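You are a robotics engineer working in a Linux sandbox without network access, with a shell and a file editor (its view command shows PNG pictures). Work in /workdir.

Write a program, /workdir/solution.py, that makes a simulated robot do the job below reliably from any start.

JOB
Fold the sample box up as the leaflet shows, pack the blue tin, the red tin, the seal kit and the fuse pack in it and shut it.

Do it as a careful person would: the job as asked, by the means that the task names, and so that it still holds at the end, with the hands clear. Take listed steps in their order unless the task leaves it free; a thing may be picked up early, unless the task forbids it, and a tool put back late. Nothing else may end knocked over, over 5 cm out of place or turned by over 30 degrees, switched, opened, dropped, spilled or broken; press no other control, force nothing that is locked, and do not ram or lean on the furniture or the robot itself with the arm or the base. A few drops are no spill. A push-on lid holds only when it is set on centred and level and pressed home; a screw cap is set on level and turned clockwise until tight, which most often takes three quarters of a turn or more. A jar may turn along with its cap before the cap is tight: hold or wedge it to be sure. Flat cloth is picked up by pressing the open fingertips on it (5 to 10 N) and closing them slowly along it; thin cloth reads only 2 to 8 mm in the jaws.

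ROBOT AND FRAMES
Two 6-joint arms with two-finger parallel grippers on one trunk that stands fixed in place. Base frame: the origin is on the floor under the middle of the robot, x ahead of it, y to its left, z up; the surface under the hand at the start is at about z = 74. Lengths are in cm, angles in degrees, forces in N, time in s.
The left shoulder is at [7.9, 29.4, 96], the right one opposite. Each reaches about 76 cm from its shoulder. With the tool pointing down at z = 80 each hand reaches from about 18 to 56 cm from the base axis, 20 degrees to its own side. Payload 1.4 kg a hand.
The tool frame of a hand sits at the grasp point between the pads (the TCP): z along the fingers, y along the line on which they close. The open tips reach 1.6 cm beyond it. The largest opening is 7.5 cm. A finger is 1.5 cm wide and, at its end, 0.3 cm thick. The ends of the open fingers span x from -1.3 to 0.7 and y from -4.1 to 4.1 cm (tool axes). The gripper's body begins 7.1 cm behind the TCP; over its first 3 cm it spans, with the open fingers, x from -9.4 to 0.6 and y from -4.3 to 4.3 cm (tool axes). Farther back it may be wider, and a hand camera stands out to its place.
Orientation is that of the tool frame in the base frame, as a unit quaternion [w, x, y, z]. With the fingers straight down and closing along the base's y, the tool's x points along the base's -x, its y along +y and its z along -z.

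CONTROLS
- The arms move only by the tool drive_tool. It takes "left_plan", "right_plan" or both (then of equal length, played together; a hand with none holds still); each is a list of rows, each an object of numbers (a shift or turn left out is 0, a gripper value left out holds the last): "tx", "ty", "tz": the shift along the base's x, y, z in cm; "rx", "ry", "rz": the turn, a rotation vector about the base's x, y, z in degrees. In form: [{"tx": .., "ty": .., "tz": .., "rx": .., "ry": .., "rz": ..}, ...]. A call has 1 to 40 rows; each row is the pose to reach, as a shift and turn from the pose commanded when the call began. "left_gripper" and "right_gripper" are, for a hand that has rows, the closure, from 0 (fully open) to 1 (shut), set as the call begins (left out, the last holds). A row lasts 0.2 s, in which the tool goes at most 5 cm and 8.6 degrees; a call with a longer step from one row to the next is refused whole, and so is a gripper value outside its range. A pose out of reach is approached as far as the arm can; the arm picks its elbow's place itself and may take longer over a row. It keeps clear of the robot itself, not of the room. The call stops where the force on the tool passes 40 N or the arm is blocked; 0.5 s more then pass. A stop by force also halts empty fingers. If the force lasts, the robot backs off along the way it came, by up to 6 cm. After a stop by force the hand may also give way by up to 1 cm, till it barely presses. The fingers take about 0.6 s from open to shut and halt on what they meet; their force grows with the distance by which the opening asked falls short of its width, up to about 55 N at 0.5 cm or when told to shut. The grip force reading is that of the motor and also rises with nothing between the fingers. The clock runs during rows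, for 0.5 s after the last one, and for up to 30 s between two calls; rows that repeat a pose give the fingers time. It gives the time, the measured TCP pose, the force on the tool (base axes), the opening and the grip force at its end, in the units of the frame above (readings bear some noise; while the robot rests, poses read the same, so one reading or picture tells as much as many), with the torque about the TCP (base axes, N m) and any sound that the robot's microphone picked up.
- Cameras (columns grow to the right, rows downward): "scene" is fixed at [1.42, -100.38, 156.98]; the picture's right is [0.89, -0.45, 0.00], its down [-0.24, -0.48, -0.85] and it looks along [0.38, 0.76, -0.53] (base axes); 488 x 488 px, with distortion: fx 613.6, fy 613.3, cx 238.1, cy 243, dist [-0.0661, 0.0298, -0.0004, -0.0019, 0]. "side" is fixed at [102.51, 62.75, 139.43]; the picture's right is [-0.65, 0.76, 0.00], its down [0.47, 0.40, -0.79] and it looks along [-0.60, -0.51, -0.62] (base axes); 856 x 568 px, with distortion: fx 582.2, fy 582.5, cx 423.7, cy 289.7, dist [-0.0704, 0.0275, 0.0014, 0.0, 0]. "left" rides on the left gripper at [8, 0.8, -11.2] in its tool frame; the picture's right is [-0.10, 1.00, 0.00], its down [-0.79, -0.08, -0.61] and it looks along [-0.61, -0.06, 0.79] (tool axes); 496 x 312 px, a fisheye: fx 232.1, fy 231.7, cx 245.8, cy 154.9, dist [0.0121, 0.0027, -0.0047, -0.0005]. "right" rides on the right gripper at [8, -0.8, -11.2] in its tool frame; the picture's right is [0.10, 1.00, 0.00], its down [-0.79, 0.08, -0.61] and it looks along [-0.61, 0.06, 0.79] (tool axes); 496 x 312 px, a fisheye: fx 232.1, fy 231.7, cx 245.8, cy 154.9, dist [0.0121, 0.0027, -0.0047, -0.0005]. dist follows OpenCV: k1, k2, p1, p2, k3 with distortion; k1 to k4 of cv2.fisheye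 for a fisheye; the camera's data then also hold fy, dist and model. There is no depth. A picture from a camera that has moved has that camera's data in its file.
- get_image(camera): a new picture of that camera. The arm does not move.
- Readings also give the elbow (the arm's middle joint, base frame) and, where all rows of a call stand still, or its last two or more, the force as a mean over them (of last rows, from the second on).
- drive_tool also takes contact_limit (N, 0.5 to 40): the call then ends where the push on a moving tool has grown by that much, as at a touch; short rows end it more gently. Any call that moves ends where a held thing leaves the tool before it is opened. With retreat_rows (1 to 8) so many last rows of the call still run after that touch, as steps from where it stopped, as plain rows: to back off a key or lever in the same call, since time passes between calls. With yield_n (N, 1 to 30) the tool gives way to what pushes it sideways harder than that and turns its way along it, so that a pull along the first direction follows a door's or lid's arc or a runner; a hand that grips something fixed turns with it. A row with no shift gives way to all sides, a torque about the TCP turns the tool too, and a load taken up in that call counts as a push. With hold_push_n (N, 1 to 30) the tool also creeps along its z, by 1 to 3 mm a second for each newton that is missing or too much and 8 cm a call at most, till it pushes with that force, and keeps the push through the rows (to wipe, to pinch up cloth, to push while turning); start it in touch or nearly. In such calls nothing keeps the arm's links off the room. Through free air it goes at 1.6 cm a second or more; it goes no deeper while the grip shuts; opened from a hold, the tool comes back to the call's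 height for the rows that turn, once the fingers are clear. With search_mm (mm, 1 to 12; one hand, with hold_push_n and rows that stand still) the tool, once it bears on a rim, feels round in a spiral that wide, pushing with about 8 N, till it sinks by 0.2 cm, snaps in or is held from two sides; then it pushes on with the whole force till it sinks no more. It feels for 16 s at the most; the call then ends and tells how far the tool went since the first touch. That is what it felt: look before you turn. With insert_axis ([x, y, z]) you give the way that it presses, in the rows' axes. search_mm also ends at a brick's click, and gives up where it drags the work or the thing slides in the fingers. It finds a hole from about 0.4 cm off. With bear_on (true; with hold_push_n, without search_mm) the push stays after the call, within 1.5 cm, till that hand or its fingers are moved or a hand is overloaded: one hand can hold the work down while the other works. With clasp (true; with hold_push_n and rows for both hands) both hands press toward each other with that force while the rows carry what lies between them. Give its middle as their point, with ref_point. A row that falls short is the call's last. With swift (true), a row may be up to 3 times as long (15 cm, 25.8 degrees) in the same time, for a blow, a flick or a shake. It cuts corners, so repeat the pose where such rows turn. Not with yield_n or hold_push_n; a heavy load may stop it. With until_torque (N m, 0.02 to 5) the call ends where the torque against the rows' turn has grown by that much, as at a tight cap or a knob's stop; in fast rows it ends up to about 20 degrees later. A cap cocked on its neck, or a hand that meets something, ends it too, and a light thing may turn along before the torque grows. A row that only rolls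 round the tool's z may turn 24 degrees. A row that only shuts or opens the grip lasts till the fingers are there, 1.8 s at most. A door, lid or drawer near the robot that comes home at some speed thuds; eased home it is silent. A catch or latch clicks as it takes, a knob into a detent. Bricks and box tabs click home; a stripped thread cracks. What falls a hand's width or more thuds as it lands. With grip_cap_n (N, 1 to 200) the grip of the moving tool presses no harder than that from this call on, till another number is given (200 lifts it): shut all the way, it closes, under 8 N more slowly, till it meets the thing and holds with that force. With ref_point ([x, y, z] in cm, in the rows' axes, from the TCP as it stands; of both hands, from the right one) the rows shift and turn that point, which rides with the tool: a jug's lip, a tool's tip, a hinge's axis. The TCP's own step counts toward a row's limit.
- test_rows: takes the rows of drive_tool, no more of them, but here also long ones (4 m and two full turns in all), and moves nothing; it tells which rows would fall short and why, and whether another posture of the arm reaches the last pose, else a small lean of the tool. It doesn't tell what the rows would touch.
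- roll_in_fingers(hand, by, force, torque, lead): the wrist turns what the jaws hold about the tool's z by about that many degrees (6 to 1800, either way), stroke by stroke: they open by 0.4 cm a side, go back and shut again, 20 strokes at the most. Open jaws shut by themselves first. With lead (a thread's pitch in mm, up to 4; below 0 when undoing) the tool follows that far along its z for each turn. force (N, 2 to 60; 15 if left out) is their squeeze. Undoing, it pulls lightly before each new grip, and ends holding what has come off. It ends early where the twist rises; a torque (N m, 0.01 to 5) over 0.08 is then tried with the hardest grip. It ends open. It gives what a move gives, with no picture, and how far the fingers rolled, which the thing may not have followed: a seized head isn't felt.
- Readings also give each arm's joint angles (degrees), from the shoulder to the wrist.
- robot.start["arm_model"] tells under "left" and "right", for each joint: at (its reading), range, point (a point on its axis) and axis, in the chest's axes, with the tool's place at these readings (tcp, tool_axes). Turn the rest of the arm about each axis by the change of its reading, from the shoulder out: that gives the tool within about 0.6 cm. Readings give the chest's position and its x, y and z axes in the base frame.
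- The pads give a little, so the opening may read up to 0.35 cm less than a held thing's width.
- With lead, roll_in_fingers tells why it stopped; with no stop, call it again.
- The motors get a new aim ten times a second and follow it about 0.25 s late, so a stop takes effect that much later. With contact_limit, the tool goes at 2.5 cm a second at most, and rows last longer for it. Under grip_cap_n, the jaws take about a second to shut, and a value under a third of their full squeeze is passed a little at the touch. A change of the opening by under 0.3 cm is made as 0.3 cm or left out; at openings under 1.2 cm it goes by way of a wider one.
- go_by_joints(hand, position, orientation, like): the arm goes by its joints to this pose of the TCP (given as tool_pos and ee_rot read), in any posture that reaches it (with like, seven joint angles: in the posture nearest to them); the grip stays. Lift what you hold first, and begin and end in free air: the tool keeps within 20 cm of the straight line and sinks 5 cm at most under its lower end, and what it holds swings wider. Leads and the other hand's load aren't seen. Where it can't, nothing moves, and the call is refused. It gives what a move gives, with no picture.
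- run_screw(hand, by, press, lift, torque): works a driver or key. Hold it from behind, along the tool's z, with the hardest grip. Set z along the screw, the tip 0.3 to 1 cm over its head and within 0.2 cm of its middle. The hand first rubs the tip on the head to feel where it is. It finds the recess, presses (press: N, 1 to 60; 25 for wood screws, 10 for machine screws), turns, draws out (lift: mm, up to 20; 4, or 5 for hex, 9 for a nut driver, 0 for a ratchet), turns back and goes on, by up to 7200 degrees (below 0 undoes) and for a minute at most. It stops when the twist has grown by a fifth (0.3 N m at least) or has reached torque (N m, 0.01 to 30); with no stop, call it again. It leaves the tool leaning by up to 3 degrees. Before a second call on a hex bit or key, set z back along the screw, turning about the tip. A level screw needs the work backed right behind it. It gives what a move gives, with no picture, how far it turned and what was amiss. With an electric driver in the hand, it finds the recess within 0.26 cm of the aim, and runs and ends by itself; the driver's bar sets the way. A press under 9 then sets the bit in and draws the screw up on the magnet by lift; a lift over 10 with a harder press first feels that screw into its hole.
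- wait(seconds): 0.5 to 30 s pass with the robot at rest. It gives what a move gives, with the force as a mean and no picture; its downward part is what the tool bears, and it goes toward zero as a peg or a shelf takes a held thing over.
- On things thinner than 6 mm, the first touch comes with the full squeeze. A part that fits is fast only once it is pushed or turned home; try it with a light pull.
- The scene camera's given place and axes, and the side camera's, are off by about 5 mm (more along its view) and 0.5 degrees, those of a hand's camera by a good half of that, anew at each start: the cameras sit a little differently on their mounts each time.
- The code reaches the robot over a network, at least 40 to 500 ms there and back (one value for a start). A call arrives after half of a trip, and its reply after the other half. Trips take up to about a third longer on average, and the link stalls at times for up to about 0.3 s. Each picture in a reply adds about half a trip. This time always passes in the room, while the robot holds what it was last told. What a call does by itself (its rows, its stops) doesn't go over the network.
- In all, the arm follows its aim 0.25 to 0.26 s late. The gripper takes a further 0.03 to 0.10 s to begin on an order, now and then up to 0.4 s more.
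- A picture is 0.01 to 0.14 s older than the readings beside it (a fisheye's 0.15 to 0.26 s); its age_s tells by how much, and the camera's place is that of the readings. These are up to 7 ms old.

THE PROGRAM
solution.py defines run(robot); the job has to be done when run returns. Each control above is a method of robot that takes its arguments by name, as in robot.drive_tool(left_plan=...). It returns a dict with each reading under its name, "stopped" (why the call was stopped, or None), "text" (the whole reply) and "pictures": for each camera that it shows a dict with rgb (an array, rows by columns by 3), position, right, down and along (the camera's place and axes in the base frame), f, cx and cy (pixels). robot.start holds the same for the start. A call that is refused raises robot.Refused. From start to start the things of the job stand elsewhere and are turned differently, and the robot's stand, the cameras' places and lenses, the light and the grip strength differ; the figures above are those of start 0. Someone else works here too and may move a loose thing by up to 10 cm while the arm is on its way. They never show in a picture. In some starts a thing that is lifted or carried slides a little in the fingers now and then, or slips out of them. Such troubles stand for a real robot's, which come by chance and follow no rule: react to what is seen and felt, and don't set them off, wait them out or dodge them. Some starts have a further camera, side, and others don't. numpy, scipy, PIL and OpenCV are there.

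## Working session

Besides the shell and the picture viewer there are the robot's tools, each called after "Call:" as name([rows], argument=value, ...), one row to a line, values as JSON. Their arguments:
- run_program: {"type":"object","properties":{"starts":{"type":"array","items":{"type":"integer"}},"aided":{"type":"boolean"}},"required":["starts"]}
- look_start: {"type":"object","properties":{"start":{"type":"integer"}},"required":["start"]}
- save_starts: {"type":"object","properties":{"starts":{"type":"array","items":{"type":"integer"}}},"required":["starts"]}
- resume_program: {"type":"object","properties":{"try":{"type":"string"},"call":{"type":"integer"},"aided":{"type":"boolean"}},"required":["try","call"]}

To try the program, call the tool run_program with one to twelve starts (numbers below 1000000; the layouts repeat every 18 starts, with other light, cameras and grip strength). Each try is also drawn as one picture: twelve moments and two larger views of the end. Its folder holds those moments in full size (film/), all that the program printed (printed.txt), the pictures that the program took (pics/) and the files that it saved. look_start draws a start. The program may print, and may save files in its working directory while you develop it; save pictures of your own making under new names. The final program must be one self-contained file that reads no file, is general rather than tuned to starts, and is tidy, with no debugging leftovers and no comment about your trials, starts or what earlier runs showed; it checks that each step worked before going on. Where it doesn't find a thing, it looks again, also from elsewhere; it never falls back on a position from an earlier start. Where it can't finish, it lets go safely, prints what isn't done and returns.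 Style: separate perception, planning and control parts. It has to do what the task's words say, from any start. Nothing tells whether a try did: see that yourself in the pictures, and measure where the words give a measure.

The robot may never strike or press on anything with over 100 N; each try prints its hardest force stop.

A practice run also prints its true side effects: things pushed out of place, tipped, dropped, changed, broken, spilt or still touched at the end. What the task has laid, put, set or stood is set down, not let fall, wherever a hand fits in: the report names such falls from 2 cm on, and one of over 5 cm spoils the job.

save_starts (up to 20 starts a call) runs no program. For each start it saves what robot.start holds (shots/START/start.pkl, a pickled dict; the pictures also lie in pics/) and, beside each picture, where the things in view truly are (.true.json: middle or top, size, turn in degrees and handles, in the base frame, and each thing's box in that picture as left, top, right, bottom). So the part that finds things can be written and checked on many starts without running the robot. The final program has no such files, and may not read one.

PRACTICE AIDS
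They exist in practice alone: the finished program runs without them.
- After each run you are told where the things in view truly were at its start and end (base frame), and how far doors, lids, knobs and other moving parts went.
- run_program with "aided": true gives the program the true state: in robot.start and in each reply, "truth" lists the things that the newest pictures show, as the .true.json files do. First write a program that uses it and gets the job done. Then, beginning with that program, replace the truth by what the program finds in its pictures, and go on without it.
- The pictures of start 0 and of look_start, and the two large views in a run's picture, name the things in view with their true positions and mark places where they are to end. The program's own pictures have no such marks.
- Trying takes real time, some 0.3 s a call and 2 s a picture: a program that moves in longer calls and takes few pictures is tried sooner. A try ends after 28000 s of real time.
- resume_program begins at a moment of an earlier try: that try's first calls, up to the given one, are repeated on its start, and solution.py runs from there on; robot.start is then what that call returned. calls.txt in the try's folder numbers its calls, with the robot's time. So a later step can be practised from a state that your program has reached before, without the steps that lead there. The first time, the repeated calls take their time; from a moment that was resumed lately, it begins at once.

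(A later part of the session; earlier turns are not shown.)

```bash
cd /workdir/dev; cat kin.py cam.py model.py ctl.py
```

```text
import numpy as np
from scipy.spatial.transform import Rotation as Rot
def rotv(v): return Rot.from_rotvec(np.radians(np.asarray(v,float))).as_matrix()
def rvec(R): return np.degrees(Rot.from_matrix(R).as_rotvec())
def R_of(q): return Rot.from_quat([q[1],q[2],q[3],q[0]]).as_matrix()
def q_of(R):
    q=Rot.from_matrix(R).as_quat(); return [float(q[3]),float(q[0]),float(q[1]),float(q[2])]
DOWN=np.diag([-1.,1,-1])
def axis_rot(a,deg):
    t=np.radians(deg); c,s=np.cos(t),np.sin(t); x,y,z=a; C=1-c
    return np.array([[c+x*x*C,x*y*C-z*s,x*z*C+y*s],[y*x*C+z*s,c+y*y*C,y*z*C-x*s],[z*x*C-y*s,z*y*C+x*s,c+z*z*C]])
class Chain:
    def __init__(s,start,hand):
        m=start['arm_model'][hand]; C=np.array(start['chest axes'],float).T; o=np.array(start['chest position'],float)
        s.idx=[i for i,a in enumerate(m['axis']) if np.linalg.norm(a)>.5]
        s.q0=np.array(m['at'])[s.idx]; s.lim=np.array(m['range'])[s.idx]
        s.pts=np.array(m['point'])[s.idx]@C.T+o; ax=np.array(m['axis'])[s.idx]@C.T; s.ax=ax/np.linalg.norm(ax,axis=1)[:,None]
        s.p0=C@m['tcp']+o; s.R0=Rot.from_matrix(C@np.array(m['tool_axes']).T).as_matrix()
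    def fk(s,q,full=False):
        R=np.eye(3); t=np.zeros(3); P=[];A=[]
        for p,a,d in zip(s.pts,s.ax,q-s.q0):
            P.append(R@p+t); A.append(R@a)
            Q=axis_rot(a,d); t=t+R@(p-Q@p); R=R@Q
        p=R@s.p0+t
        return (p,R@s.R0,np.array(P),np.array(A)) if full else (p,R@s.R0)
    def jac(s,q):
        p,R,P,A=s.fk(q,True)
        return p,R,np.vstack([np.cross(A,p-P).T*np.pi/180,A.T])
    def prep(s):
        P=s.pts; s.head0=np.arctan2(*(P[1]-P[0])[1::-1]); f=np.array([np.cos(s.head0),np.sin(s.head0),0])
        w=P[5]+s.ax[5]*((P[4]-P[5])@s.ax[5]); s.wrist=s.R0.T@(w-s.p0)
        links=np.array([P[2]-P[1],P[3]-P[2],w-P[3]]); s.len=np.linalg.norm(links,axis=1); s.a0=np.arctan2(links@f,links[:,2])%(2*np.pi)
        s.a0[0]=np.arctan2(links[0]@f,links[0,2]); s.r0=(P[1]-P[0])@f
    def ik(s,p,R,q=None):
        if not hasattr(s,'wrist'): s.prep()
        w=p+R@s.wrist-s.pts[0]; head=np.arctan2(w[1],w[0]); f=np.array([np.cos(head),np.sin(head),0])
        a3=np.arctan2(R[:,2]@f,R[2,2])%(2*np.pi); l1,l2,l3=s.len
        r=w@f-s.r0-l3*np.sin(a3); z=w[2]+s.pts[0,2]-s.pts[1,2]-l3*np.cos(a3); d=np.hypot(r,z)
        bend=np.arccos(np.clip((d*d-l1*l1-l2*l2)/(2*l1*l2),-1,1)); a1=np.arctan2(r,z)-np.arctan2(l2*np.sin(bend),l1+l2*np.cos(bend))
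        A=np.array([a1,a1+bend,a3])-s.a0; dq=np.degrees(np.r_[((head-s.head0+np.pi)%(2*np.pi)-np.pi)*s.ax[0,2],A[0],np.diff(A),0,0])
        M=(axis_rot(s.ax[0],dq[0])@axis_rot(s.ax[1],dq[1:4].sum())).T@R@s.R0.T
        ang=lambda a,b,n:np.degrees(np.arctan2(np.cross(a,b)@n,a@b))
        dq[4]=ang(s.ax[5],M@s.ax[5],s.ax[4]); dq[5]=ang(M.T@s.ax[4],s.ax[4],s.ax[5])
        q=s.q0+dq; q[5]=(q[5]+180)%360-180
        return q,max(0,d-l1-l2)
    def margin(s,q): return float(np.minimum(q-s.lim[:,0],s.lim[:,1]-q).min())
import numpy as np, cv2, json, pickle
from PIL import Image
def project(c,P):
    P=np.asarray(P,float)-np.asarray(c['position'])
    x=P@np.asarray(c['right']);y=P@np.asarray(c['down']);z=P@np.asarray(c['along'])
    k=c['dist']
    if c['model']=='fisheye':
        r=np.hypot(x,y)+1e-12; th=np.arctan2(r,z); t2=th*th
        d=th*(1+t2*(k[0]+t2*(k[1]+t2*(k[2]+t2*k[3]))))/r
        a,b=x*d,y*d
    else:
        x=x/z;y=y/z;r2=x*x+y*y; g=1+r2*(k[0]+r2*(k[1]+r2*k[4]))
        a=x*g+2*k[2]*x*y+k[3]*(r2+2*x*x); b=y*g+k[2]*(r2+2*y*y)+2*k[3]*x*y
    return np.stack([c['f']*a+c['cx'],c['fy']*b+c['cy']],-1)
def loadpic(p):
    c=json.load(open(p[:-4]+'.json')); c['rgb']=np.array(Image.open(p).convert('RGB')); return c
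def truth(i):
    th={}
    for c in ['scene','side','left','right']:
        for t in json.load(open(f'/workdir/shots/{i}/pics/000_{c}.true.json'))['things']: th[t['name']]=t
    return th
def start(i): return pickle.load(open(f'/workdir/shots/{i}/start.pkl','rb'))
def rect(c,ctr,yaw,ur,vr,ppc,z=74.3):
    u=np.arange(ur[0],ur[1],1/ppc); v=np.arange(vr[0],vr[1],1/ppc)
    V,U=np.meshgrid(v,u); a=np.radians(yaw)
    P=np.stack([ctr[0]+U*np.cos(a)-V*np.sin(a),ctr[1]+U*np.sin(a)+V*np.cos(a),0*U+z],-1)
    m=project(c,P).astype(np.float32)
    return cv2.remap(c['rgb'],m[...,0],m[...,1],cv2.INTER_CUBIC)
def rays(c,px):
    px=np.asarray(px,float); a=(px[...,0]-c['cx'])/c['f']; b=(px[...,1]-c['cy'])/c['fy']; k=c['dist']
    if c['model']=='fisheye':
        r=np.hypot(a,b)+1e-12; th=r.copy()
        for _ in range(8):
            t2=th*th; th=r/(1+t2*(k[0]+t2*(k[1]+t2*(k[2]+t2*k[3]))))
        x,y,z=a/r*np.sin(th),b/r*np.sin(th),np.cos(th)
    else:
        x,y=a.copy(),b.copy()
        for _ in range(8):
            r2=x*x+y*y; g=1+r2*(k[0]+r2*(k[1]+r2*k[4])); x,y=(a-2*k[2]*x*y-k[3]*(r2+2*x*x))/g,(b-k[2]*(r2+2*y*y)-2*k[3]*x*y)/g
        z=np.ones_like(x)
    d=x[...,None]*np.asarray(c['right'])+y[...,None]*np.asarray(c['down'])+z[...,None]*np.asarray(c['along'])
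    return d/np.linalg.norm(d,axis=-1,keepdims=True)
import numpy as np, cv2
from kin import *
from cam import project
TH=0.3
def mirror(poly): return [(-u,v) for u,v in poly][::-1]
def sym(half): return half+mirror(half)
# name: parent, point of crease, outward direction, outline (u,v)
PANELS={'base':(None,None,None,sym([(9.65,-9.15),(9.65,9.15)])),
 'front':('base',(0,-9.15),(0,-1),sym([(9.65,-14.07),(9.65,-9.15)])),
 'top':('front',(0,-14.07),(0,-1),sym([(9.4,-14.74),(9.4,-14.07)])),
 'inner':('top',(0,-14.74),(0,-1),sym([(3.6,-19.55),(3.65,-19.85),(6.9,-19.85),(6.95,-19.55),(9.05,-19.55),(9.35,-14.74)])),
 'back':('base',(0,9.15),(0,1),sym([(9.65,9.15),(9.65,14.07)])),
 'lid':('back',(0,14.07),(0,1),sym([(9.2,14.07),(9.2,31.36)])),
 'flap':('lid',(0,31.36),(0,1),sym([(8.65,31.36),(7.55,35.35)]))}
for s,n in ((1,'+'),(-1,'-')):
    f=(lambda p:p) if s>0 else mirror
    PANELS['side'+n]=('base',(9.65*s,0),(s,0),f([(9.65,-8.82),(14.58,-8.82),(14.58,8.82),(9.65,8.82)]))
    PANELS['fear'+n]=('side'+n,(0,-8.82),(0,-1),f([(9.95,-14.9),(13.3,-14.9),(14.4,-12.9),(14.4,-8.82),(9.95,-8.82)]))
    PANELS['bear'+n]=('side'+n,(0,8.82),(0,1),f([(9.95,8.82),(14.4,8.82),(14.4,12.5),(13.4,14.45),(9.95,14.45)]))
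    PANELS['wing'+n]=('lid',(9.2*s,0),(s,0),f([(9.2,14.6),(10.4,15.25),(11.8,16.7),(13.3,19.05),(13.3,29.0),(9.2,30.6)]))
def inside(poly,p):
    poly=np.asarray(poly); a=poly; b=np.roll(poly,-1,0); x=p[:,0,None]; y=p[:,1,None]
    with np.errstate(all='ignore'):
        c=((a[:,1]>y)!=(b[:,1]>y))&(x<(b[:,0]-a[:,0])*(y-a[:,1])/(b[:,1]-a[:,1])+a[:,0])
    return c.sum(1)%2==1
def outline(step=.7):
    P=[];N=[];W=[]
    for n,(_,_,_,poly) in PANELS.items():
        poly=np.array(poly)
        for a,b in zip(poly,np.roll(poly,-1,0)):
            L=np.linalg.norm(b-a); k=int(L/step)
            if k<1: continue
            t=(b-a)/L; nn=np.array([t[1],-t[0]])
            for f in (np.arange(k)+.5)/k: P.append(a+(b-a)*f); N.append(nn); W.append(n)
    P=np.array(P);N=np.array(N);W=np.array(W)
    free=np.ones(len(P),bool)
    for n,(_,_,_,poly) in PANELS.items(): free&=~inside(poly,P+N*.05)&~inside(poly,P+N*.8)
    return P[free],N[free],W[free]
def moved(c,d):
    R=rotv(d[3:]); c=dict(c); c['position']=np.asarray(c['position'])+d[:3]
    for k in ('right','down','along'): c[k]=R@np.asarray(c[k])
    return c
def sample(img,xy): return cv2.remap(img,xy[...,0].astype(np.float32),xy[...,1].astype(np.float32),cv2.INTER_LINEAR,borderValue=np.nan)
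def fit_flat(c,ctr,yaw,dbg=None):
    P,N,W=outline(); Rz=rotv([0,0,yaw]); P=np.c_[P,np.full(len(P),TH)]@Rz.T+[ctr[0],ctr[1],74]; N=np.c_[N,0*N[:,0]]@Rz.T
    rgb=c['rgb'].astype(np.float32); card=cv2.GaussianBlur(rgb[...,0]-rgb[...,2],(0,0),.7); val=cv2.GaussianBlur(rgb.max(2),(0,0),.7)
    d=np.zeros(6)
    for rng in (26,18,10,6,4,3,3):
        cc=moved(c,d); m=project(cc,P); T=np.cross(N,[0,0,1.]); t=project(cc,P+.1*T)-m; n=np.c_[t[:,1],-t[:,0]]; n/=np.linalg.norm(n,axis=1)[:,None]
        n*=np.sign(((project(cc,P+.1*N)-m)*n).sum(1))[:,None]
        s=np.arange(-rng-3,rng+3.1,.5); xy=m[:,None]+n[:,None]*s[None,:,None]
        A=sample(card,xy); V=sample(val,xy)
        g=A[:,4:-8]-A[:,8:-4]; ok=(A[:,:-12]>25)&(A[:,12:]<-5)&(V[:,12:]>60)&(V[:,:-12]>100); g=np.where(ok,np.nan_to_num(g),0)
        k=g.argmax(1); i=np.arange(len(k)); good=(g[i,k]>15)&(k>0)&(k<g.shape[1]-1); k=np.clip(k,1,g.shape[1]-2)
        den=g[i,k-1]-2*g[i,k]+g[i,k+1]; off=s[6:-6][k]+.25*(g[i,k-1]-g[i,k+1])/np.minimum(den,-1e-6)
        tgt=m+n*off[:,None]
        for _ in range(4):
            f=lambda d:((project(moved(c,d),P[good])-tgt[good])*n[good]).sum(1)
            r=f(d); J=np.stack([(f(d+e*.01)-r)/.01 for e in np.eye(6)],1); w=1/(1+(r/(rng/4))**2)
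            H=J.T@(J*w[:,None])+np.diag([.3]*3+[.02]*3); d=d-np.linalg.solve(H,J.T@(w*r)+np.diag([.3]*3+[.02]*3)@d)
    if dbg:
        im=cv2.resize(c['rgb'],None,fx=3,fy=3,interpolation=cv2.INTER_CUBIC)
        for p,gd in zip(project(moved(c,d),P),good): cv2.circle(im,tuple(int(x*16) for x in (p+.5)*3-.5),24,(255,0,0) if gd else (0,0,255),-1,cv2.LINE_AA,4)
        cv2.imwrite(dbg,im[...,::-1])
    return d,H,np.sqrt(np.median(r**2)),good,r,(P,N,W)
import numpy as np, pickle, os, cv2
from kin import *
from model import *
from cam import *
from scipy.optimize import least_squares
np.set_printoptions(precision=2,suppress=True,linewidth=200)
LOG=open('log.txt','a')
JL=open('joints.txt','a')
def log(*a): print(*a,file=LOG,flush=True)
COMP=np.array([0,.08,0,.85,.4,0])
def gtorque(ch,q):
    p,R,P,Ax=ch.fk(q,True)
    com=[(P[0],0),((P[1]+P[2])/2,1.47),((P[2]+P[3])/2,.98),((P[3]+P[4])/2,.47),(P[5],.4),(p+R@[-4.4,0,-9.5],.7)]
    return np.array([sum(np.cross((c-P[j])/100,[0,0,-9.81*m])@Ax[j] for c,m in com[j:]) for j in range(6)])
FING=[((.5,4.1,1.12),(0,1,.2)),((.5,4.185,.72),(0,1,.2)),((.5,4.295,.12),(0,1,.2)),((.5,4.4,-.48),(0,1,.2)),((.5,4.53,-1.),(0,1,.25)),
      ((.5,3.94,1.58),(0,0,1)),((.05,3.8,1.43),(0,-1,.25)),((-.67,3.8,1.19),(0,-1,.2)),((-1.17,3.8,.69),(0,-1,.15))]
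def fit_mount(c,p,R):
    P=np.array([np.array(a)*[1,s,1] for s in(1,-1) for a,n in FING])@R.T+p; N=np.array([np.array(n)*[1,s,1] for s in(1,-1) for a,n in FING])@R.T
    val=cv2.GaussianBlur(np.clip(c['rgb'].max(2),50,130).astype(np.float32),(0,0),.6)
    m=project(c,P); n=project(c,P+.05*N)-m; n/=np.linalg.norm(n,axis=1)[:,None]
    J=np.stack([(project(c,P-R[:,k]*.01)-m)/.01 for k in range(3)],-1)
    G=np.mgrid[-.9:.91:.06,-.9:.91:.06,-.9:.91:.06].reshape(3,-1).T; xy=m+np.einsum('pik,gk->gpi',J,G)
    sc=np.nan_to_num(sample(val,xy+1.2*n)-sample(val,xy-1.2*n)); wt=np.ones(len(P)); wt[[5,14]]=3
    d=G[(sc@wt).argmax()]
    for _ in range(3):
        m=project(c,P-R@d); s=np.arange(-3,3.1,.25); V=sample(val,m[:,None]+n[:,None]*s[None,:,None]); g=np.clip(np.diff(V,axis=1),0,None)**2
        off=(g*(s[1:]-.125)).sum(1)/(g.sum(1)+1e-6); A=np.einsum('pi,pik->pk',n,J); d=d+np.linalg.lstsq(A*wt[:,None],off*wt,rcond=None)[0]
    return d,off.std()
class Rig:
    def __init__(s,robot):
        s.r=robot; s.last=robot.start; s.n=0; s.truth={}
        s.ch={h:Chain(robot.start,h) for h in ('left','right')}
        s.cmd={h:s.read(h) for h in s.ch}; s.off={h:np.zeros(6) for h in s.ch}; s.mount={h:np.zeros(6) for h in s.ch}
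        s.note(robot.start); s.n=0; s.dxy=np.zeros(3)
    def save(s,name):
        d={k:v for k,v in s.__dict__.items() if k not in('r','last')}; pickle.dump(d,open(name+'.pkl','wb')); print('ckpt',name,s.n)
    @classmethod
    def load(c,robot,path):
        s=c.__new__(c); s.__dict__.update(pickle.load(open(path,'rb'))); s.r=robot; s.last=robot.start; return s
    def note(s,r):
        s.n+=1
        if 'left_tool_pos' in r: s.last=r
        for t in r.get('truth',[]): s.truth[t['name']]=t
        return r
    def read(s,h): return np.array(s.last[h+'_tool_pos'],float),R_of(s.last[h+'_ee_rot'])
    def q(s,h): return np.array(s.last[h+'_joint angles'])[s.ch[h].idx]
    def force(s,h): return np.array(s.last[h+'_ft_force'])
    def gap(s,h): return s.last[h+'_finger_gap']
    def err(s,h,q): return s.ch[h].jac(q)[2]@(s.off[h]+COMP*gtorque(s.ch[h],q))
    def pose(s,h):
        p,R=s.read(h); d=s.err(h,s.q(h)); return p+d[:3],rotv(d[3:])@R
    def aim(s,h):
        p,R=s.cmd[h]; d=s.err(h,s.ch[h].ik(p,R,s.q(h))[0]); return p+d[:3],rotv(d[3:])@R
    def rows(s,h,way,step=4.,turn=7.5):
        p,R=s.cmd[h]; out=[]; q=s.q(h); ch=s.ch[h]
        for p1,R1 in way:
            pt,Rt=np.array(p1,float),R1; p1=pt
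            for _ in range(2):
                q,e=ch.ik(p1,R1,q); d=s.err(h,q); p1,R1=pt-d[:3],rotv(-d[3:])@Rt
            if e>.1 or ch.margin(q)<2: log('REACH',h,pt,round(e,2),q)
            w=rvec(R1@R.T); n=max(1,int(np.ceil(max(np.linalg.norm(p1-p)/step,np.linalg.norm(w)/turn))))
            out+=[(p+(p1-p)*i/n,rotv(w*i/n)@R) for i in range(1,n+1)]; p,R=p1,R1
        return out
    def play(s,plans,grips={},**kw):
        n=max(len(v) for v in plans.values()); plans={h:v+[v[-1]]*(n-len(v)) for h,v in plans.items()}
        for i in range(0,n,40):
            a=dict(kw)
            for h,v in plans.items():
                p,R=s.cmd[h]
                a[h+'_plan']=[dict(zip(('tx','ty','tz','rx','ry','rz'),map(float,np.r_[p1-p,rvec(R1@R.T)]))) for p1,R1 in v[i:i+40]]
                if h in grips: a[h+'_gripper']=float(grips[h])
            r=s.note(s.r.drive_tool(**a))
            extra=[l for l in r['text'].split('\n') if not l.startswith(('t:','left_','right_','chest','left joints','right joints'))]
            if extra: log('  TEXT',r['t'],[l.replace('hand out of reach, approached as far as the arm can','SHORT')[:170] for l in extra])
            short=any('out of reach' in l for l in extra)
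            for h,v in plans.items(): s.cmd[h]=s.read(h) if r['stopped'] or h+' hand out of reach' in r['text'] else v[i:i+40][-1]
            for h in plans:
                if not(r['stopped'] or short): print(h,*s.ch[h].ik(*s.cmd[h])[0],*s.ch[h].ik(*s.read(h))[0],*r[h+'_ft_force'],*r[h+'_ft_torque'],file=JL,flush=True)
            if r['stopped'] or short: break
        return r
    def move(s,h,way,grip=None,step=4.,turn=7.5,**kw):
        return s.play({h:s.rows(h,way,step,turn)},{} if grip is None else {h:grip},**kw)
    def grip(s,h,gap,n=3,**kw): return s.play({h:[s.cmd[h]]*n},{h:1-gap/7.5},**kw)
    def pic(s,c):
        r=s.note(s.r.get_image(camera=c)); return r['pictures'][c]
    def park(s,h):
        p,R=s.aim(h); sg=1 if h=='left' else -1
        s.move(h,[(np.array([p[0],p[1],max(p[2],88)]),R),(np.array([30.,sg*38,95.]),DOWN)])
    def calibrate(s):
        b=s.truth['sample box']; c=np.array(b['centre']); yaw=b['yaw']
        for h,o,sg in (('right','left',-1),('left','right',1)):
            s.park(o)
            D=[]
            for dx,dy,z,rz,rx,ry in ((-1,6*sg+6,90,-10*sg,0,0),(0,4*sg+6,88,-80*sg,-15*sg,0),(2,5*sg+6,86,10*sg,-20*sg,0),(4,sg*2+6,90,-30*sg,0,-15)):
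                R=rotv([rx,ry,0])@rotv([0,0,rz])@DOWN; p=np.array([c[0]+dx,c[1]+dy,z])
                while s.ch[h].margin(s.ch[h].ik(p,R)[0])<6: p+=[-.7,.5*sg,-.1]
                s.move(h,[(p,R),(p,R)]); pic=s.pic(h); d,H,rms,good,_,_=fit_flat(pic,c,yaw); p,R=s.read(h); mt,e=fit_mount(pic,p,R)
                q=s.q(h); D.append(dict(d=d,H=H,p=p,R=R,J=s.ch[h].jac(q)[2],g=gtorque(s.ch[h],q),c=np.array(pic['position']),mt=mt))
                
            mt=np.median([x['mt'] for x in D],0)
            def f(z):
                out=[]
                for x in D:
                    d=x['J']@(z[:6]+COMP*x['g']); pc=x['p']+d[:3]+rotv(d[3:])@(x['c']-x['p']+x['R']@z[6:9])
                    e=np.r_[pc-x['c'],d[3:]+x['R']@z[9:12]]-x['d']
                    C=np.linalg.inv(x['H'])*.5+np.diag([.07]*3+[.12]*3)**2; out.append(np.linalg.solve(np.linalg.cholesky(C),e))
                return np.r_[np.concatenate(out),z[:6]/[.6,1,1,2,2,1.5],(z[6:9]-mt)/.07,z[9:12]/.3]
            r=least_squares(f,np.zeros(12)); s.off[h]=r.x[:6]; s.mount[h]=r.x[6:]; log('calib',h,r.x,round(r.cost,1))
        s.park(h)
    # box frame
    def setbox(s):
        b=s.truth['sample box']; s.o=np.array([b['centre'][0],b['centre'][1],74.]); s.B=rotv([0,0,b['yaw']])
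    def W(s,p): return s.o+s.B@np.asarray(p,float)
    def T(s,tip,R,at=(.3,0,1.55)):
        R=s.B@R; return s.W(tip)-R@np.asarray(at,float),R
    def tip(s,h,at=(.3,0,1.55)):
        p,R=s.pose(h); return s.B.T@(p+R@np.asarray(at,float)-s.o)
    def state(s,tag='',cams=()):
        seen={t['name'] for t in s.last.get('truth',[])}
        for c in cams:
            s.pic(c); seen|={t['name'] for t in s.last.get('truth',[])}
        b=s.truth['sample box']
        log(tag,'n',s.n,'t',s.last.get('t'),b['centre'],b['yaw'],b['tilt'],{k[11:].replace('left ','-').replace('right ','+'):round(t['now']) for k,t in sorted(s.truth.items()) if 'now' in t and k in seen and abs(t['now'])>.5})
def ori(yaw=0,lean_u=0,lean_v=0):
    """fingers down, turned by yaw, tips leaning toward +u / +v"""
    return rotv([lean_v,-lean_u,0])@rotv([0,0,yaw])@DOWN

def oriv(yaw=0,lean_u=0,lean_v=0):
    """pitched toward v first, then rocked about v"""
    return rotv([0,-lean_u,0])@rotv([lean_v,0,0])@rotv([0,0,yaw])@DOWN
```

```bash
cd /workdir/dev; cat rig.py
```

```text
import numpy as np, pickle, os, cv2, glob
from collections import namedtuple
from kin import *
from model import *
from cam import *
from ctl import log, gtorque, COMP, fit_mount
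from scipy.optimize import least_squares
np.set_printoptions(precision=2,suppress=True,linewidth=200)
KP=np.radians([80,80,80,10,10,10])
TIP=np.array([.6,0,1.6]); UP=np.array([0,0,1.]); ZERO=np.zeros(3)
V=lambda *a:np.array(a,float)
def unit(a): a=np.asarray(a,float); return a/np.linalg.norm(a)
HULL=np.array([[.6,4.1,1.6],[.6,-4.1,1.6],[.6,7,-7],[.6,-7,-7],[-9.4,5,-6],[-9.4,-5,-6],[9.5,0,-11.2],[-4.4,4,-18],[-4.4,-4,-18],[0,0,-18],[-8.8,0,-18]])
class Way(namedtuple('Way','p R F T')):
    def shifted(s,d): return s._replace(p=s.p+d)
def way(p,R): return Way(np.asarray(p,float),R,ZERO,ZERO)
def blend(a,b,f):
    R=rotv(rvec(b.R@a.R.T)*f)@a.R; ta,tb=a.p+a.R@TIP,b.p+b.R@TIP
    return Way(ta+(tb-ta)*f-R@TIP,R,a.F+(b.F-a.F)*f,a.T+(b.T-a.T)*f)
class Frame:
    def __init__(s,xy,yaw,flip):
        s.o=V(xy[0],xy[1],74); s.flip=flip; s.yaw=yaw; s.B=rotv([0,0,yaw])@np.diag([flip,1,1.])
    def W(s,p): return s.o+s.B@np.asarray(p,float)
    def local(s,p): return s.B.T@(p-s.o)
    def way(s,tip,along,cam,finger=None,push=ZERO,twist=ZERO):
        """finger: offset of the meant tip from the middle (box axes)"""
        z=s.B@unit(along); x=s.B@np.asarray(cam,float); x=unit(x-z*(x@z)); R=np.stack([x,np.cross(z,x),z],1)
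        t=s.W(tip); p=t-R@TIP-(ZERO if finger is None else s.B@finger); F=s.B@np.asarray(push,float)
        return Way(p,R,F,np.cross((t-p)/100,F)+s.flip*s.B@np.asarray(twist,float))
class Arm:
    def __init__(s,rig,h):
        s.g=rig; s.h=h; s.ch=Chain(rig.last,h); s.off=np.zeros(6); s.mount=np.zeros(6); s.sg=1 if h=='left' else -1
        s.sync()
    def rd(s,k): return s.g.last[s.h+'_'+k]
    def read(s): return V(*s.rd('tool_pos')),R_of(s.rd('ee_rot'))
    def sync(s): s.cmd=s.read(); s.at=None; s.at=way(*s.pose())
    @property
    def gap(s): return s.rd('finger_gap')
    @property
    def F(s): return V(*s.rd('ft_force'))
    def bias(s,q): return s.off+COMP*gtorque(s.ch,q)
    def pose(s):
        q=s.ch.ik(*s.read())[0]; return s.ch.fk(q+s.bias(q)-COMP*s.load(q,getattr(s,'at',None)))
    def load(s,q,w):
        if w is None or not(w.F.any() or w.T.any()): return np.zeros(6)
        J=s.ch.jac(q)[2]; return J[:3].T@w.F*(180/np.pi/100)+J[3:].T@w.T
    def tip(s,y=0): p,R=s.pose(); return p+R@(TIP+[0,y,0])
    def joints(s,w):
        q,short=s.ch.ik(w.p,w.R); tau=s.load(q,w)
        q=q-s.bias(q)+COMP*tau; return q,q+tau/KP,short
    def check(s,w):
        q,qc,short=s.joints(w); p,R=s.ch.fk(qc); H=p+HULL@R.T; low=H[:,2]<100
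        return min(s.ch.margin(q),s.ch.margin(qc),q[2]-12,3*((H[low,0].min() if low.any() else 99)-16))-100*short,np.linalg.norm(p-w.p)
    def margin(s,w): return s.check(w)[0]
    def rows(s,ways,step,turn):
        out=[]; a=s.at; last=s.cmd
        for b in ways:
            if s.margin(b)<2: log('REACH',s.h,b.p,s.joints(b))
            end=s.ch.fk(s.joints(b)[1])
            n=max(1,int(np.ceil(max(np.linalg.norm(end[0]-last[0])/step,np.linalg.norm(rvec(end[1]@last[1].T))/turn))))
            for i in range(1,n+1):
                w=blend(a,b,i/n); p,R=s.ch.fk(s.joints(w)[1]) if s.ch.ik(w.p,w.R)[1]==0 else (w.p,w.R)
                d=rvec(R@last[1].T); m=max(1,int(np.ceil(max(np.linalg.norm(p-last[0])/4.9,np.linalg.norm(d)/8.4))))
                out+=[(last[0]+(p-last[0])*k/m,rotv(d*k/m)@last[1],w) for k in range(1,m+1)]; last=(p,R)
            a=b
        return out
    def move(s,*ways,gap=None,step=4.,turn=7.5,**kw): return s.g.play({s.h:s.rows(ways,step,turn)},{} if gap is None else {s.h:gap},**kw)
    def grip(s,gap,n=1,**kw): return s.g.play({s.h:[(*s.cmd,s.at)]*n},{s.h:gap},**kw)
    def servo(s,w,tol=.25,n=3,most=25,gain=.8,**kw):
        s.move(w,**kw)
        for _ in range(n):
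            p,R=s.pose(); e=np.r_[w.p-p,rvec(w.R@R.T)]
            if np.linalg.norm(w.p+w.R@TIP-p-R@TIP)<tol: break
            q=s.ch.ik(w.p,w.R)[0]; J=s.ch.jac(q)[2]; Jm=J*np.r_[[180/np.pi/100]*3,[1]*3][:,None]
            C=J[:3]@np.diag(1/KP+COMP)@Jm[:3].T; F=w.F+gain*np.linalg.solve(C+np.eye(3)*.05,w.p+w.R@TIP-p-R@TIP)
            F=F*min(1,most/np.linalg.norm(F)); w=w._replace(F=F,T=w.T+np.cross(w.R@TIP/100,F-w.F)); s.move(w,w)
        return w
    def lift(s,z,**kw):
        p,R=s.pose(); return s.move(way(p,R),way([p[0],p[1],max(p[2],z)],R),**kw)
    def park(s,gap=7.5):
        p,R=s.pose(); s.move(way([p[0],p[1],max(p[2],86)],R),way([30.,s.sg*38,95.],DOWN),gap=gap)
class Stop(Exception): pass
class Rig:
    strict=True
    def __init__(s,robot):
        s.r=robot; s.last=robot.start; s.truth={}; s.n=0; s.note(robot.start); s.n=0
        s.arm={h:Arm(s,h) for h in ('left','right')}; s.setbox()
    def __getstate__(s): return {k:v for k,v in s.__dict__.items() if k not in('r','last')}
    def note(s,r):
        s.n+=1
        if 'left_tool_pos' in r: s.last=r
        for t in r.get('truth',[]): s.truth[t['name']]=dict(t,n=s.n)
        return r
    def play(s,plans,gaps={},**kw):
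        n=max(len(v) for v in plans.values()); plans={h:v+[v[-1]]*(n-len(v)) for h,v in plans.items()}
        for i in range(0,n,40):
            a=dict(kw)
            for h,v in plans.items():
                p,R=s.arm[h].cmd
                a[h+'_plan']=[dict(zip(('tx','ty','tz','rx','ry','rz'),map(float,np.r_[p1-p,rvec(R1@R.T)]))) for p1,R1,_ in v[i:i+40]]
                if h in gaps: a[h+'_gripper']=float(np.clip(1-gaps[h]/7.5,0,1))
            r=s.note(s.r.drive_tool(**a))
            extra=[l for l in r['text'].split('\n') if not l.startswith(('t:','left_','right_','chest','left joints','right joints','stops so'))]
            if extra: log('  TEXT',r['t'],[l.replace('hand out of reach, approached as far as the arm can','SHORT')[:170] for l in extra])
            bad=False
            for h,v in plans.items():
                if r['stopped'] or h+' hand out of reach' in r['text']: s.arm[h].sync(); bad=True
                else: e=v[i:i+40][-1]; s.arm[h].cmd=e[:2]; s.arm[h].at=e[2]
            if bad:
                if s.strict and 'left the tool' not in r['text']: raise Stop()
                return False
        return True
    def pic(s,c): return s.note(s.r.get_image(camera=c))['pictures'][c]
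    def calibrate(s):
        b=s.truth['sample box']; c=np.array(b['centre']); yaw=b['yaw']
        for h,o,sg in (('right','left',-1),('left','right',1)):
            s.arm[o].park(); A=s.arm[h]; D=[]; k=6*s.f.flip
            for dx,dy,z,rz,rx,ry in ((-1,6*sg+k,90,-10*sg,0,0),(0,4*sg+k,88,-80*sg,-15*sg,0),(2,5*sg+k,86,10*sg,-20*sg,0),(4,sg*2+k,90,-30*sg,0,-15)):
                R=rotv([rx,ry,0])@rotv([0,0,rz])@DOWN; p=np.array([c[0]+dx,c[1]+dy,z])
                while A.margin(way(p,R))<6: p+=[-.7,.5*sg,-.1]
                A.move(way(p,R),way(p,R)); pic=s.pic(h); d,H,rms,good,_,_=fit_flat(pic,c,yaw); p,R=A.read(); mt,e=fit_mount(pic,p,R)
                q=A.ch.ik(p,R)[0]; D.append(dict(d=d,H=H,p=p,R=R,J=A.ch.jac(q)[2],g=gtorque(A.ch,q),c=np.array(pic['position']),mt=mt))
            mt=np.median([x['mt'] for x in D],0)
            def f(z):
                out=[]
                for x in D:
                    d=x['J']@(z[:6]+COMP*x['g']); pc=x['p']+d[:3]+rotv(d[3:])@(x['c']-x['p']+x['R']@z[6:9])
                    e=np.r_[pc-x['c'],d[3:]+x['R']@z[9:12]]-x['d']
                    C=np.linalg.inv(x['H'])*.5+np.diag([.07]*3+[.12]*3)**2; out.append(np.linalg.solve(np.linalg.cholesky(C),e))
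                return np.r_[np.concatenate(out),z[:6]/[.6,1,1,2,2,1.5],(z[6:9]-mt)/.07,z[9:12]/.3]
            r=least_squares(f,np.zeros(12)); A.off=r.x[:6]; A.mount=r.x[6:]; A.at=way(*A.pose()); log('calib',h,r.x,round(r.cost,1))
        A.park()
    def setbox(s):
        b=s.truth['sample box']; s.f=Frame(b['centre'],b['yaw'],1 if abs(b['yaw'])<90 else -1)
        s.front,s.back=[s.arm[h] for h in ('right','left')[::s.f.flip]]
        return s.f
    def angles(s):
        seen={t['name'] for t in s.last.get('truth',[])}
        return {k[11:].replace('left ','-').replace('right ','+').replace(' wall','').replace('lid ','').replace('front ','f').replace('back ','b'):round(t['now']) for k,t in sorted(s.truth.items()) if 'now' in t and k in seen and abs(t['now'])>.5}
    def st(s,tag='',A=None,only=None):
        b=s.truth["sample box"]; a=s.angles(); x=''
        if only: a={k:v for k,v in a.items() if any(o in k for o in only)}
        if A:
            p,R=A.pose(); f=Frame(b['centre'],b['yaw'],s.f.flip)
            x=f'tip {f.local(A.tip())} err {np.linalg.norm(A.at.p-p):.1f} {np.linalg.norm(rvec(A.at.R@R.T)):.0f} F {np.round(-f.B.T@A.F)} gap {A.gap:.2f} {A.rd("finger_force"):.0f}'
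        log(tag,x,b['centre'],b['yaw'],b['tilt'] or '',str(a).replace("'",''))
def stages(robot,todo,src=None):
    """todo: [(name,fn)], src: (try, name of last stage done)"""
    if src:
        g=pickle.load(open(f'/workdir/runs/{src[0]}/{src[1]}.pkl','rb')); g.r=robot; g.last=robot.start
        pickle.dump(g,open(src[1]+'.pkl','wb'))
    else: g=Rig(robot)
    for name,fn in todo:
        log('==',name)
        try: fn(g)
        except Stop: g.st('STOP'); [g.pic(c) for c in('side','scene')]; return
        pickle.dump(g,open(name+'.pkl','wb')); print('ckpt',name,g.n); log('ckpt',name,g.n,'t',g.last.get('t'))
```

```bash
cd /workdir/dev; cat steps.py
```

```text
from rig import *
U=V(1,0,0); VV=V(0,1,0)
def lean(deg,toward): return -UP*np.cos(np.radians(deg))+unit(toward)*np.sin(np.radians(deg))
def crease_moment(th,length): return .0006*length*(8+.38*th if th>13 else th)
class Flap:
    def __init__(s,c,n,L,length,cam,pitch,P=24):
        s.c=V(*c,.3); s.n=np.asarray(n,float); s.L=L; s.length=length; s.a=np.cross(s.n,UP); s.cam=np.asarray(cam,float); s.pitch=pitch; s.P=P; s.r=2.5; s.lat=4
        s.seat=s.c-s.n*1.7; s.gap=min(7.5,L+2.6)
    def way(s,f,tip,phi,gap,P=0,M=0,lat=0):
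        Q=rotv(s.a*phi)
        return f.way(tip,Q@lean(s.pitch,-s.cam),Q@s.cam,finger=-Q@s.n*gap/2,push=-UP*P-s.n*lat,twist=s.a*M)
    def rad(s,th,r): return s.c-UP*.15+r*(s.n*np.cos(np.radians(th))+UP*np.sin(np.radians(th)))
    def hover(s,f,h): return s.way(f,s.seat+UP*h,-2,s.gap)
    def press(s,f): return s.way(f,s.seat,-2,s.gap,s.P,-.2,s.lat)
    def rock(s,f,phi,gap): return s.way(f,s.seat,phi,gap,s.P,min(.2,phi*.015),s.lat)
    def bend(s,f,th,load=1): return s.way(f,s.rad(th,s.r),th-90,0,7*load,crease_moment(th,s.length)*load)
    def keys(s,f): return [s.hover(f,6),s.press(f),s.rock(f,28,5),s.bend(f,142),s.bend(f,80,0)]
def rate(A,ways):
    c=np.array([A.check(w) for w in ways]); return c[:,1].max()+3*max(0,7-c[:,0].min())

def easy(A,w):
    q,qc,short=A.joints(w); (p,R),(p0,R0)=A.ch.fk(qc),A.ch.fk(q)
    return A.margin(w)>2 and np.linalg.norm(p-p0)<12.7 and np.linalg.norm(rvec(R@R0.T))<22.5
cosd=lambda a:np.cos(np.radians(a)); sind=lambda a:np.sin(np.radians(a))
def bite(g,A,fl,th,only,cap=12,first=False,most=34,peak=0,deep=2.6,dwell=5):
    f=g.setbox(); reach=fl.L*max(0,cosd(th)); d=min(deep,6.65-reach); fl.seat=fl.c-fl.n*d; fl.gap=min(7.5,reach+d+.9)
    phi=next((p for p in range(24 if th<8 else most,14,-2) if easy(A,fl.rock(f,p,6)) and easy(A,fl.rock(f,p,3))),16)
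    if first: A.move(fl.hover(f,8),gap=fl.gap)
    A.move(fl.hover(f,1.2),gap=fl.gap)
    A.move(fl.hover(f,0),fl.press(f),step=1.5)
    if th<45: A.grip(reach+d-2,grip_cap_n=cap); g.st('squeeze',A,only)
    g0=A.gap; A.move(*[fl.rock(f,p,g0-.02*p) for p in np.linspace(0,phi,5)[1:]],gap=g0-1.6,step=4,turn=8.4,grip_cap_n=cap); g.st(f'rock {phi} d {d:.1f}',A,only)
    if peak and th>18:
        goal=(d*sind(peak)+.3)/sind(peak-phi)
        for _ in range(6):
            g0=A.gap; g1=max(goal,g0-1.3)
            if g0<goal+.3: break
            A.move(fl.rock(f,phi,g1),fl.rock(f,phi,g1),gap=g1-.1,step=.5,grip_cap_n=cap+2); g.st(f'to {g1:.1f}',A,only)
            if g0-A.gap<.25: break
    if dwell: [g.note(g.r.wait(seconds=min(30,dwell-t))) for t in range(0,dwell,30)]
    A.move(fl.way(f,fl.seat,10,fl.gap,3),gap=fl.gap); g.st('open',A,only)
def prise(g,A,fl,name,want=31):
    only=[name]
    for k in range(6):
        th=g.angles().get(name,0)
        if th>=want: break
        bite(g,A,fl,th,only,first=k==0)
    pinch(g,A,fl,g.angles().get(name,0),only)
def pinch(g,A,fl,th,only):
    f=g.setbox(); at=fl.rad(th,fl.L-2.5)
    pose=lambda phi,h=0:fl.way(f,at+rotv(fl.a*phi)@(fl.n*.9+UP*h),phi,0)
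    phi=next((p for p in (-15,-10,-5) if min(A.margin(pose(p)),A.margin(pose(p,3)))>3),0)
    A.move(pose(phi,3),pose(phi),gap=5.5,step=2); g.st('seat',A,only)
    A.grip(0,grip_cap_n=60); g.st(f'pinch {phi}',A,only)
    l=g.setbox().local(A.tip())-fl.c; fl.r=np.hypot(l@fl.n,l[2]+.15); fl.c=fl.c+fl.a*(l@fl.a)
def brake(g,A,fl,only,top=142):
    f=g.setbox()
    A.move(fl.bend(f,120),fl.bend(f,top),step=1.5,turn=4); g.st(top,A,only)
    A.move(fl.bend(f,110,.5),fl.bend(f,88,0),step=1.5); g.st('back',A,only)
def slide(g,A,fl,xy,yaw):
    f=g.setbox(); w=A.at; to=Frame(xy,yaw if f.flip>0 else 180+yaw,f.flip); Q=to.B@f.B.T
    w=fl.bend(f,95,0).shifted(UP*.3); A.move(w,way(to.o+Q@(w.p-f.o),Q@w.R),step=1.5,turn=3); g.st('slid',A)
def release(g,A,z=84):
    A.grip(2.5); A.lift(z); g.st('free',A)
def side1(g):
    A=g.front; fl=Flap((-9.65,-5),-U,4.93,17.6,-VV,15,26); only=['side']
    prise(g,A,fl,'-side'); slide(g,A,fl,(37.5,-7),-8); brake(g,A,fl,only); slide(g,A,fl,(34,-9),-3); release(g,A)
def side2(g):
    A=g.front; fl=Flap((9.65,-6),U,4.93,17.6,-VV,5,24); fl.lat=1; only=['side']
    prise(g,A,fl,'+side'); brake(g,A,fl,only); slide(g,A,fl,(37,-3),0); release(g,A)
def hold(g,H,at,toward,P=15,pitch=33):
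    f=g.setbox(); w=lambda z,P:f.way(V(*at,z),lean(pitch,toward),-toward,push=-UP*P)
    H.move(w(9,0),gap=0,grip_cap_n=15); H.move(w(1.2,0),w(.3,P),step=2); g.st('hold',H,['x'])
def ear(g,A,s,e,top=163):
    f=g.setbox(); name='+-'[s<0]+'fb'[e>0]+'ear'; only=[name,name[0]+'side']; n=U*s; out=VV*e; hinge=n*9.65+out*8.82
    def w(a,h=0,M=0,off=0):
        a=np.radians(a); along=out*np.cos(a)-n*np.sin(a)
        return f.way(hinge+along*(5.2 if s>0 else 3.7)+n*off+UP*(2.9+h),-UP,along*s,twist=np.cross(out,-n)*M)
    a0=next(a for a in (0,8,16,24,32) if A.margin(w(a))>3)
    A.move(w(a0,5,off=.3),gap=5); A.move(w(a0,off=.3),step=2); A.move(w(a0,off=.15),w(a0),w(a0),w(a0),gap=0,grip_cap_n=30); g.st(f'pinch {a0}',A,only)
    A.move(*[w(a,M=.08) for a in (45,75,105,135,top,top)]); g.st(top,A,only)
    A.move(w(125),w(88)); A.grip(2.5); A.move(w(88,5)); g.st('rest',A,only)
def ears(g):
    for A,H,e in ((g.front,g.back,-1),(g.back,g.front,1)):
        hold(g,H,(0,-16.5*e),VV*e,pitch=25)
        for s in (1,-1): ear(g,A,s,e)
        A.lift(88); g.pic('side'); H.lift(86)

def fprise(g):
    A=g.front; fl=Flap((-2.6,-14.4),-VV,5.15,19,-U,9,24); only=['front','top','inner','fear']
    for k in range(7):
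        a=g.angles(); th=a.get('wall top',0)+a.get('inner',0)
        if th>=86: break
        bite(g,A,fl,th,only,first=k==0,most=32,peak=172,deep=4.4)
    A.lift(84); fl=Flap((-2.6,-9.15),-VV,5.7,19,-U,9,24)
    for k in range(3):
        th=g.angles().get('front',0)
        if th>=12: break
        bite(g,A,fl,max(th,8),only,first=k==0,most=32)
    A.lift(86); g.pic('side')
def roll(g):
    A,H=g.front,g.back; hold(g,H,(0,4.5),-VV,P=20); f=g.setbox(); only=['front','top','inner','fear','side']
    def w(v,z,lam,gap,F=(0,0)):
        Q=rotv([lam,0,0]); return f.way(V(-1.5,v,z),Q@-UP,-U,finger=-Q@VV*gap/2,push=V(0,*F))
    def arc(th,r=3.3):
        F=.7*crease_moment(th,19)/r*100; return w(-9.15-r*cosd(th)-.25*sind(th),.15+r*sind(th)-.25*cosd(th),45,7.4,(F*sind(th),F*cosd(th)*.5))
    A.move(w(-19,8,45,7.4),gap=7.4,grip_cap_n=30); A.move(w(-18,.3,45,7.4),w(-14,.2,45,7.4,(1,0)),step=2); g.st('push',A,only)
    A.move(w(-13,1.6,45,7.4,(2,1)),arc(45),step=1); g.st('lift',A,only)
    A.move(arc(60),arc(70),step=1); g.st('70',A,only)
    A.move(w(-10,3.4,45,7.4,(6,0))); g.st('up',A,only)
    for z,lam,gap,F in ((3.6,38,6,(5,0)),(3.6,30,4.8,(5,0)),(3.2,16,3.9,(3,-3)),(2,4,3.5,(3,-8)),(1.,0,3.5,(4,-10)),(.8,0,3.5,(4,-10))):
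        A.move(w(-9.6,z,lam,gap,F),gap=gap,step=.6,turn=4); g.st(f'{lam} {gap}',A,only)
    for k in range(2):
        for cap in (20,60):
            A.move(w(-9.4,.8,0,1,(4,-20)),gap=0,step=.5,turn=3,grip_cap_n=cap); A.grip(0); g.st(f'shut {cap}',A,only)
        wait(g,6); g.st('dwell',A,only)
        A.move(w(-9.4,.8,0,1,(4,-28)),gap=0,grip_cap_n=22); A.grip(0,3); g.st('ease',A,only)
        A.grip(0,3,grip_cap_n=60); g.st('hard',A,only)
        if k==0: A.move(w(-9.6,2,0,2.5,(5,0)),gap=2.5); g.st('up',A,only)
    g.pic('side'); g.pic('scene')
def probe(g,A,w):
    p,R=A.cmd; p1,R1=A.ch.fk(A.joints(w)[1])
    r=g.r.test_rows(**{A.h+'_plan':[dict(zip(('tx','ty','tz','rx','ry','rz'),map(float,np.r_[p1+UP*k-p,rvec(R1@R.T)]))) for k in (0,)]})
    return r['text']
def roll2(g):
    A,H=g.front,g.back; f=g.setbox(); only=['front','top','inner']
    def w(v,z,F): return f.way(V(-1.5,v,z),-UP,-U,push=V(0,*F))
    for cap in (30,22):
        A.move(w(-8.5,2.8,(4,9)),gap=1.8); g.st('up',A,only)
        A.move(w(-8.9,2.8,(4,0)),gap=0,grip_cap_n=60); A.grip(0,3); g.st('hard',A,only)
        A.move(w(-8.9,1.5,(4,-31)),gap=0,grip_cap_n=cap); g.st(cap,A,only); A.grip(0,8); g.st(cap,A,only)
    H.lift(90)
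    for u in (-8,-5,5,8):
        for name,al,cam in (('vert+v',-UP,VV),('vert-u',-UP,-U),('l30',lean(30,-VV),VV),('l30-u',lean(30,-VV),-U),('l-18',lean(18,VV),VV),('out',lean(25,-U*np.sign(u)),VV)):
            x=f.way(V(u,-8.5,5.6),al,cam,push=-UP*32); t=probe(g,H,x)
            log(u,name,round(H.margin(x)),t[:130].replace('\n',' '))
def wait(g,t): g.note(g.r.wait(seconds=t))
def over(g):
    A=g.front
    for name,fl in (('+side',Flap((9.65,-5),U,4.93,17.6,-VV,5,24)),('-side',Flap((-9.65,-5),-U,4.93,17.6,-VV,15,24))):
        fl.lat=2
        for k in range(3):
            th=g.angles().get(name,0)
            if th>=85: break
            bite(g,A,fl,th,['side'],first=k==0,most=32,peak=166,deep=5.2,cap=20)
        A.lift(84)
    g.pic('side')

def test(g):
    A=g.front; fl=Flap((9.65,-5),U,4.93,17.6,-VV,5,24); fl.lat=2
    for k,d in enumerate((90,0,0)):
        bite(g,A,fl,g.angles()['+side'],['side'],first=k==0,most=32,peak=150,deep=5.2,cap=20,dwell=d)
    A.lift(84)
def fw(f,v,z,lam,gap,F=(0,0),lead=-1,u=-1.5,M=0):
    Q=rotv([lam,0,0]); return f.way(V(u,v,z),Q@-UP,-U,finger=lead*Q@VV*gap/2,push=V(0,*F),twist=-U*M)
def fup(g):
    A,H=g.front,g.back; fl=Flap((-2.6,-14.4),-VV,5.15,19,-U,9,24); only=['front','top','inner','fear']
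    for k in range(3):
        a=g.angles(); th=a.get('wall top',0)+a.get('inner',0)
        if th>=10: break
        bite(g,A,fl,0,only,first=k==0)
    A.lift(80); hold(g,H,(0,4.5),-VV,P=20); f=g.setbox()
    w=lambda v,z,F=(0,0):fw(f,v,z,45,7.4,F)
    def arc(th,r):
        F=.22/r*100; return w(-9.15-r*cosd(th)-.25*sind(th),.15+r*sind(th)-.25*cosd(th),(F*sind(th),F*cosd(th)*.5))
    A.move(w(-22,5),gap=7.4,grip_cap_n=30); A.move(w(-21,.2,(0,-2)),w(-18.3,.2,(1,-2)),step=1.5); g.st('push',A,only)
    A.move(arc(15,8.7),arc(30,8.3),step=1); g.st('lift',A,only)
    A.move(arc(50,6.5),arc(70,4.6),arc(88,4.4),step=1.5); g.st('up',A,only); wait(g,5)
    A.move(arc(60,4.4),w(-17,3),w(-19,8)); g.st('rest',A,only)
def sweep(g):
    A=g.front; f=g.setbox(); only=['front','top','inner','fear','side']; r=2.2
    w=lambda v,z,lam,gap,F=(0,0):fw(f,v,z,lam,gap,F,1)
    A.move(w(-17,7,35,4.5),gap=4.5); A.move(w(-13,6,35,4.5),w(-10,7.1,25,4.5,(4,0)),step=1.5); g.st('up',A,only)
    for b in (0,25,50):
        F=10-b*-.03
        A.move(w(-9.15+r*sind(b)-.45*cosd(b),5.07+r*cosd(b)+.15*sind(b),25-b*.15,4.5,(F*cosd(b),-F*sind(b))),step=1); g.st(f'b {b}',A,only)
    for v,z,F in ((-8.1,5.9,(3,-12)),(-8.6,5.3,(1,-15)),(-8.8,5.2,(0,-19))):
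        A.move(w(v,z,12,6,F),gap=6,step=1); g.st(f'z {z}',A,only)
    wait(g,6); A.move(w(-7,5.2,10,4.5,(3,-8)),gap=4.5,step=1); g.st('in',A,only)
    for v,z,lam,gap,F in ((-6.3,3.8,8,3.6,(0,-12)),(-6.3,2.4,0,3.3,(2,-12)),(-6.5,1.3,0,3,(3,-8))):
        A.move(w(v,z,lam,gap,F),gap=gap,step=.6,turn=4); g.st(f'{lam} {gap}',A,only)
    A.move(w(-8.4,1.3,0,1,(3,-8)),gap=0,step=.5,turn=3,grip_cap_n=30); A.grip(0); g.st('shut',A,only)
    A.grip(0,grip_cap_n=60); g.st('hard',A,only); log(g.last['text'][-200:])
    A.grip(3); g.st('open',A,only); A.lift(84); g.st('free',A,only)
def home(g):
    A,H=g.front,g.back; f=g.setbox(); only=['front','top','inner']
    w=lambda z,F=(0,0),lam=0:fw(f,-8.85,z,lam,0,F)
    def st(t): g.st(t,A,['x']); log('   ',[g.truth['sample box '+k]['now'] for k in ('front wall','wall top','inner wall')])
    w1=lambda v,z,F=(0,0):fw(f,v,z,-3,3,F,1)
    A.move(w1(-7.4,7),gap=3); A.move(w1(-7.4,1.6),step=1.5)
    for F in (6,10,14,17): A.move(w1(-8.3,1.4,(-F,-.45*F)),step=.7); A.grip(3,3); st(F)
    A.move(w1(-7.6,1.6)); st('off')
    A.move(w(1.5),gap=1.6); A.move(w(1.5),gap=0,grip_cap_n=22); A.grip(0,6); st('cap')
    for P in (20,30): A.move(w(1.0,(0,-P)),step=.5); st(P)
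    A.move(w(1.4,(0,-3))); A.move(w(1.4),gap=2); st('open'); A.lift(84); st('free')
```

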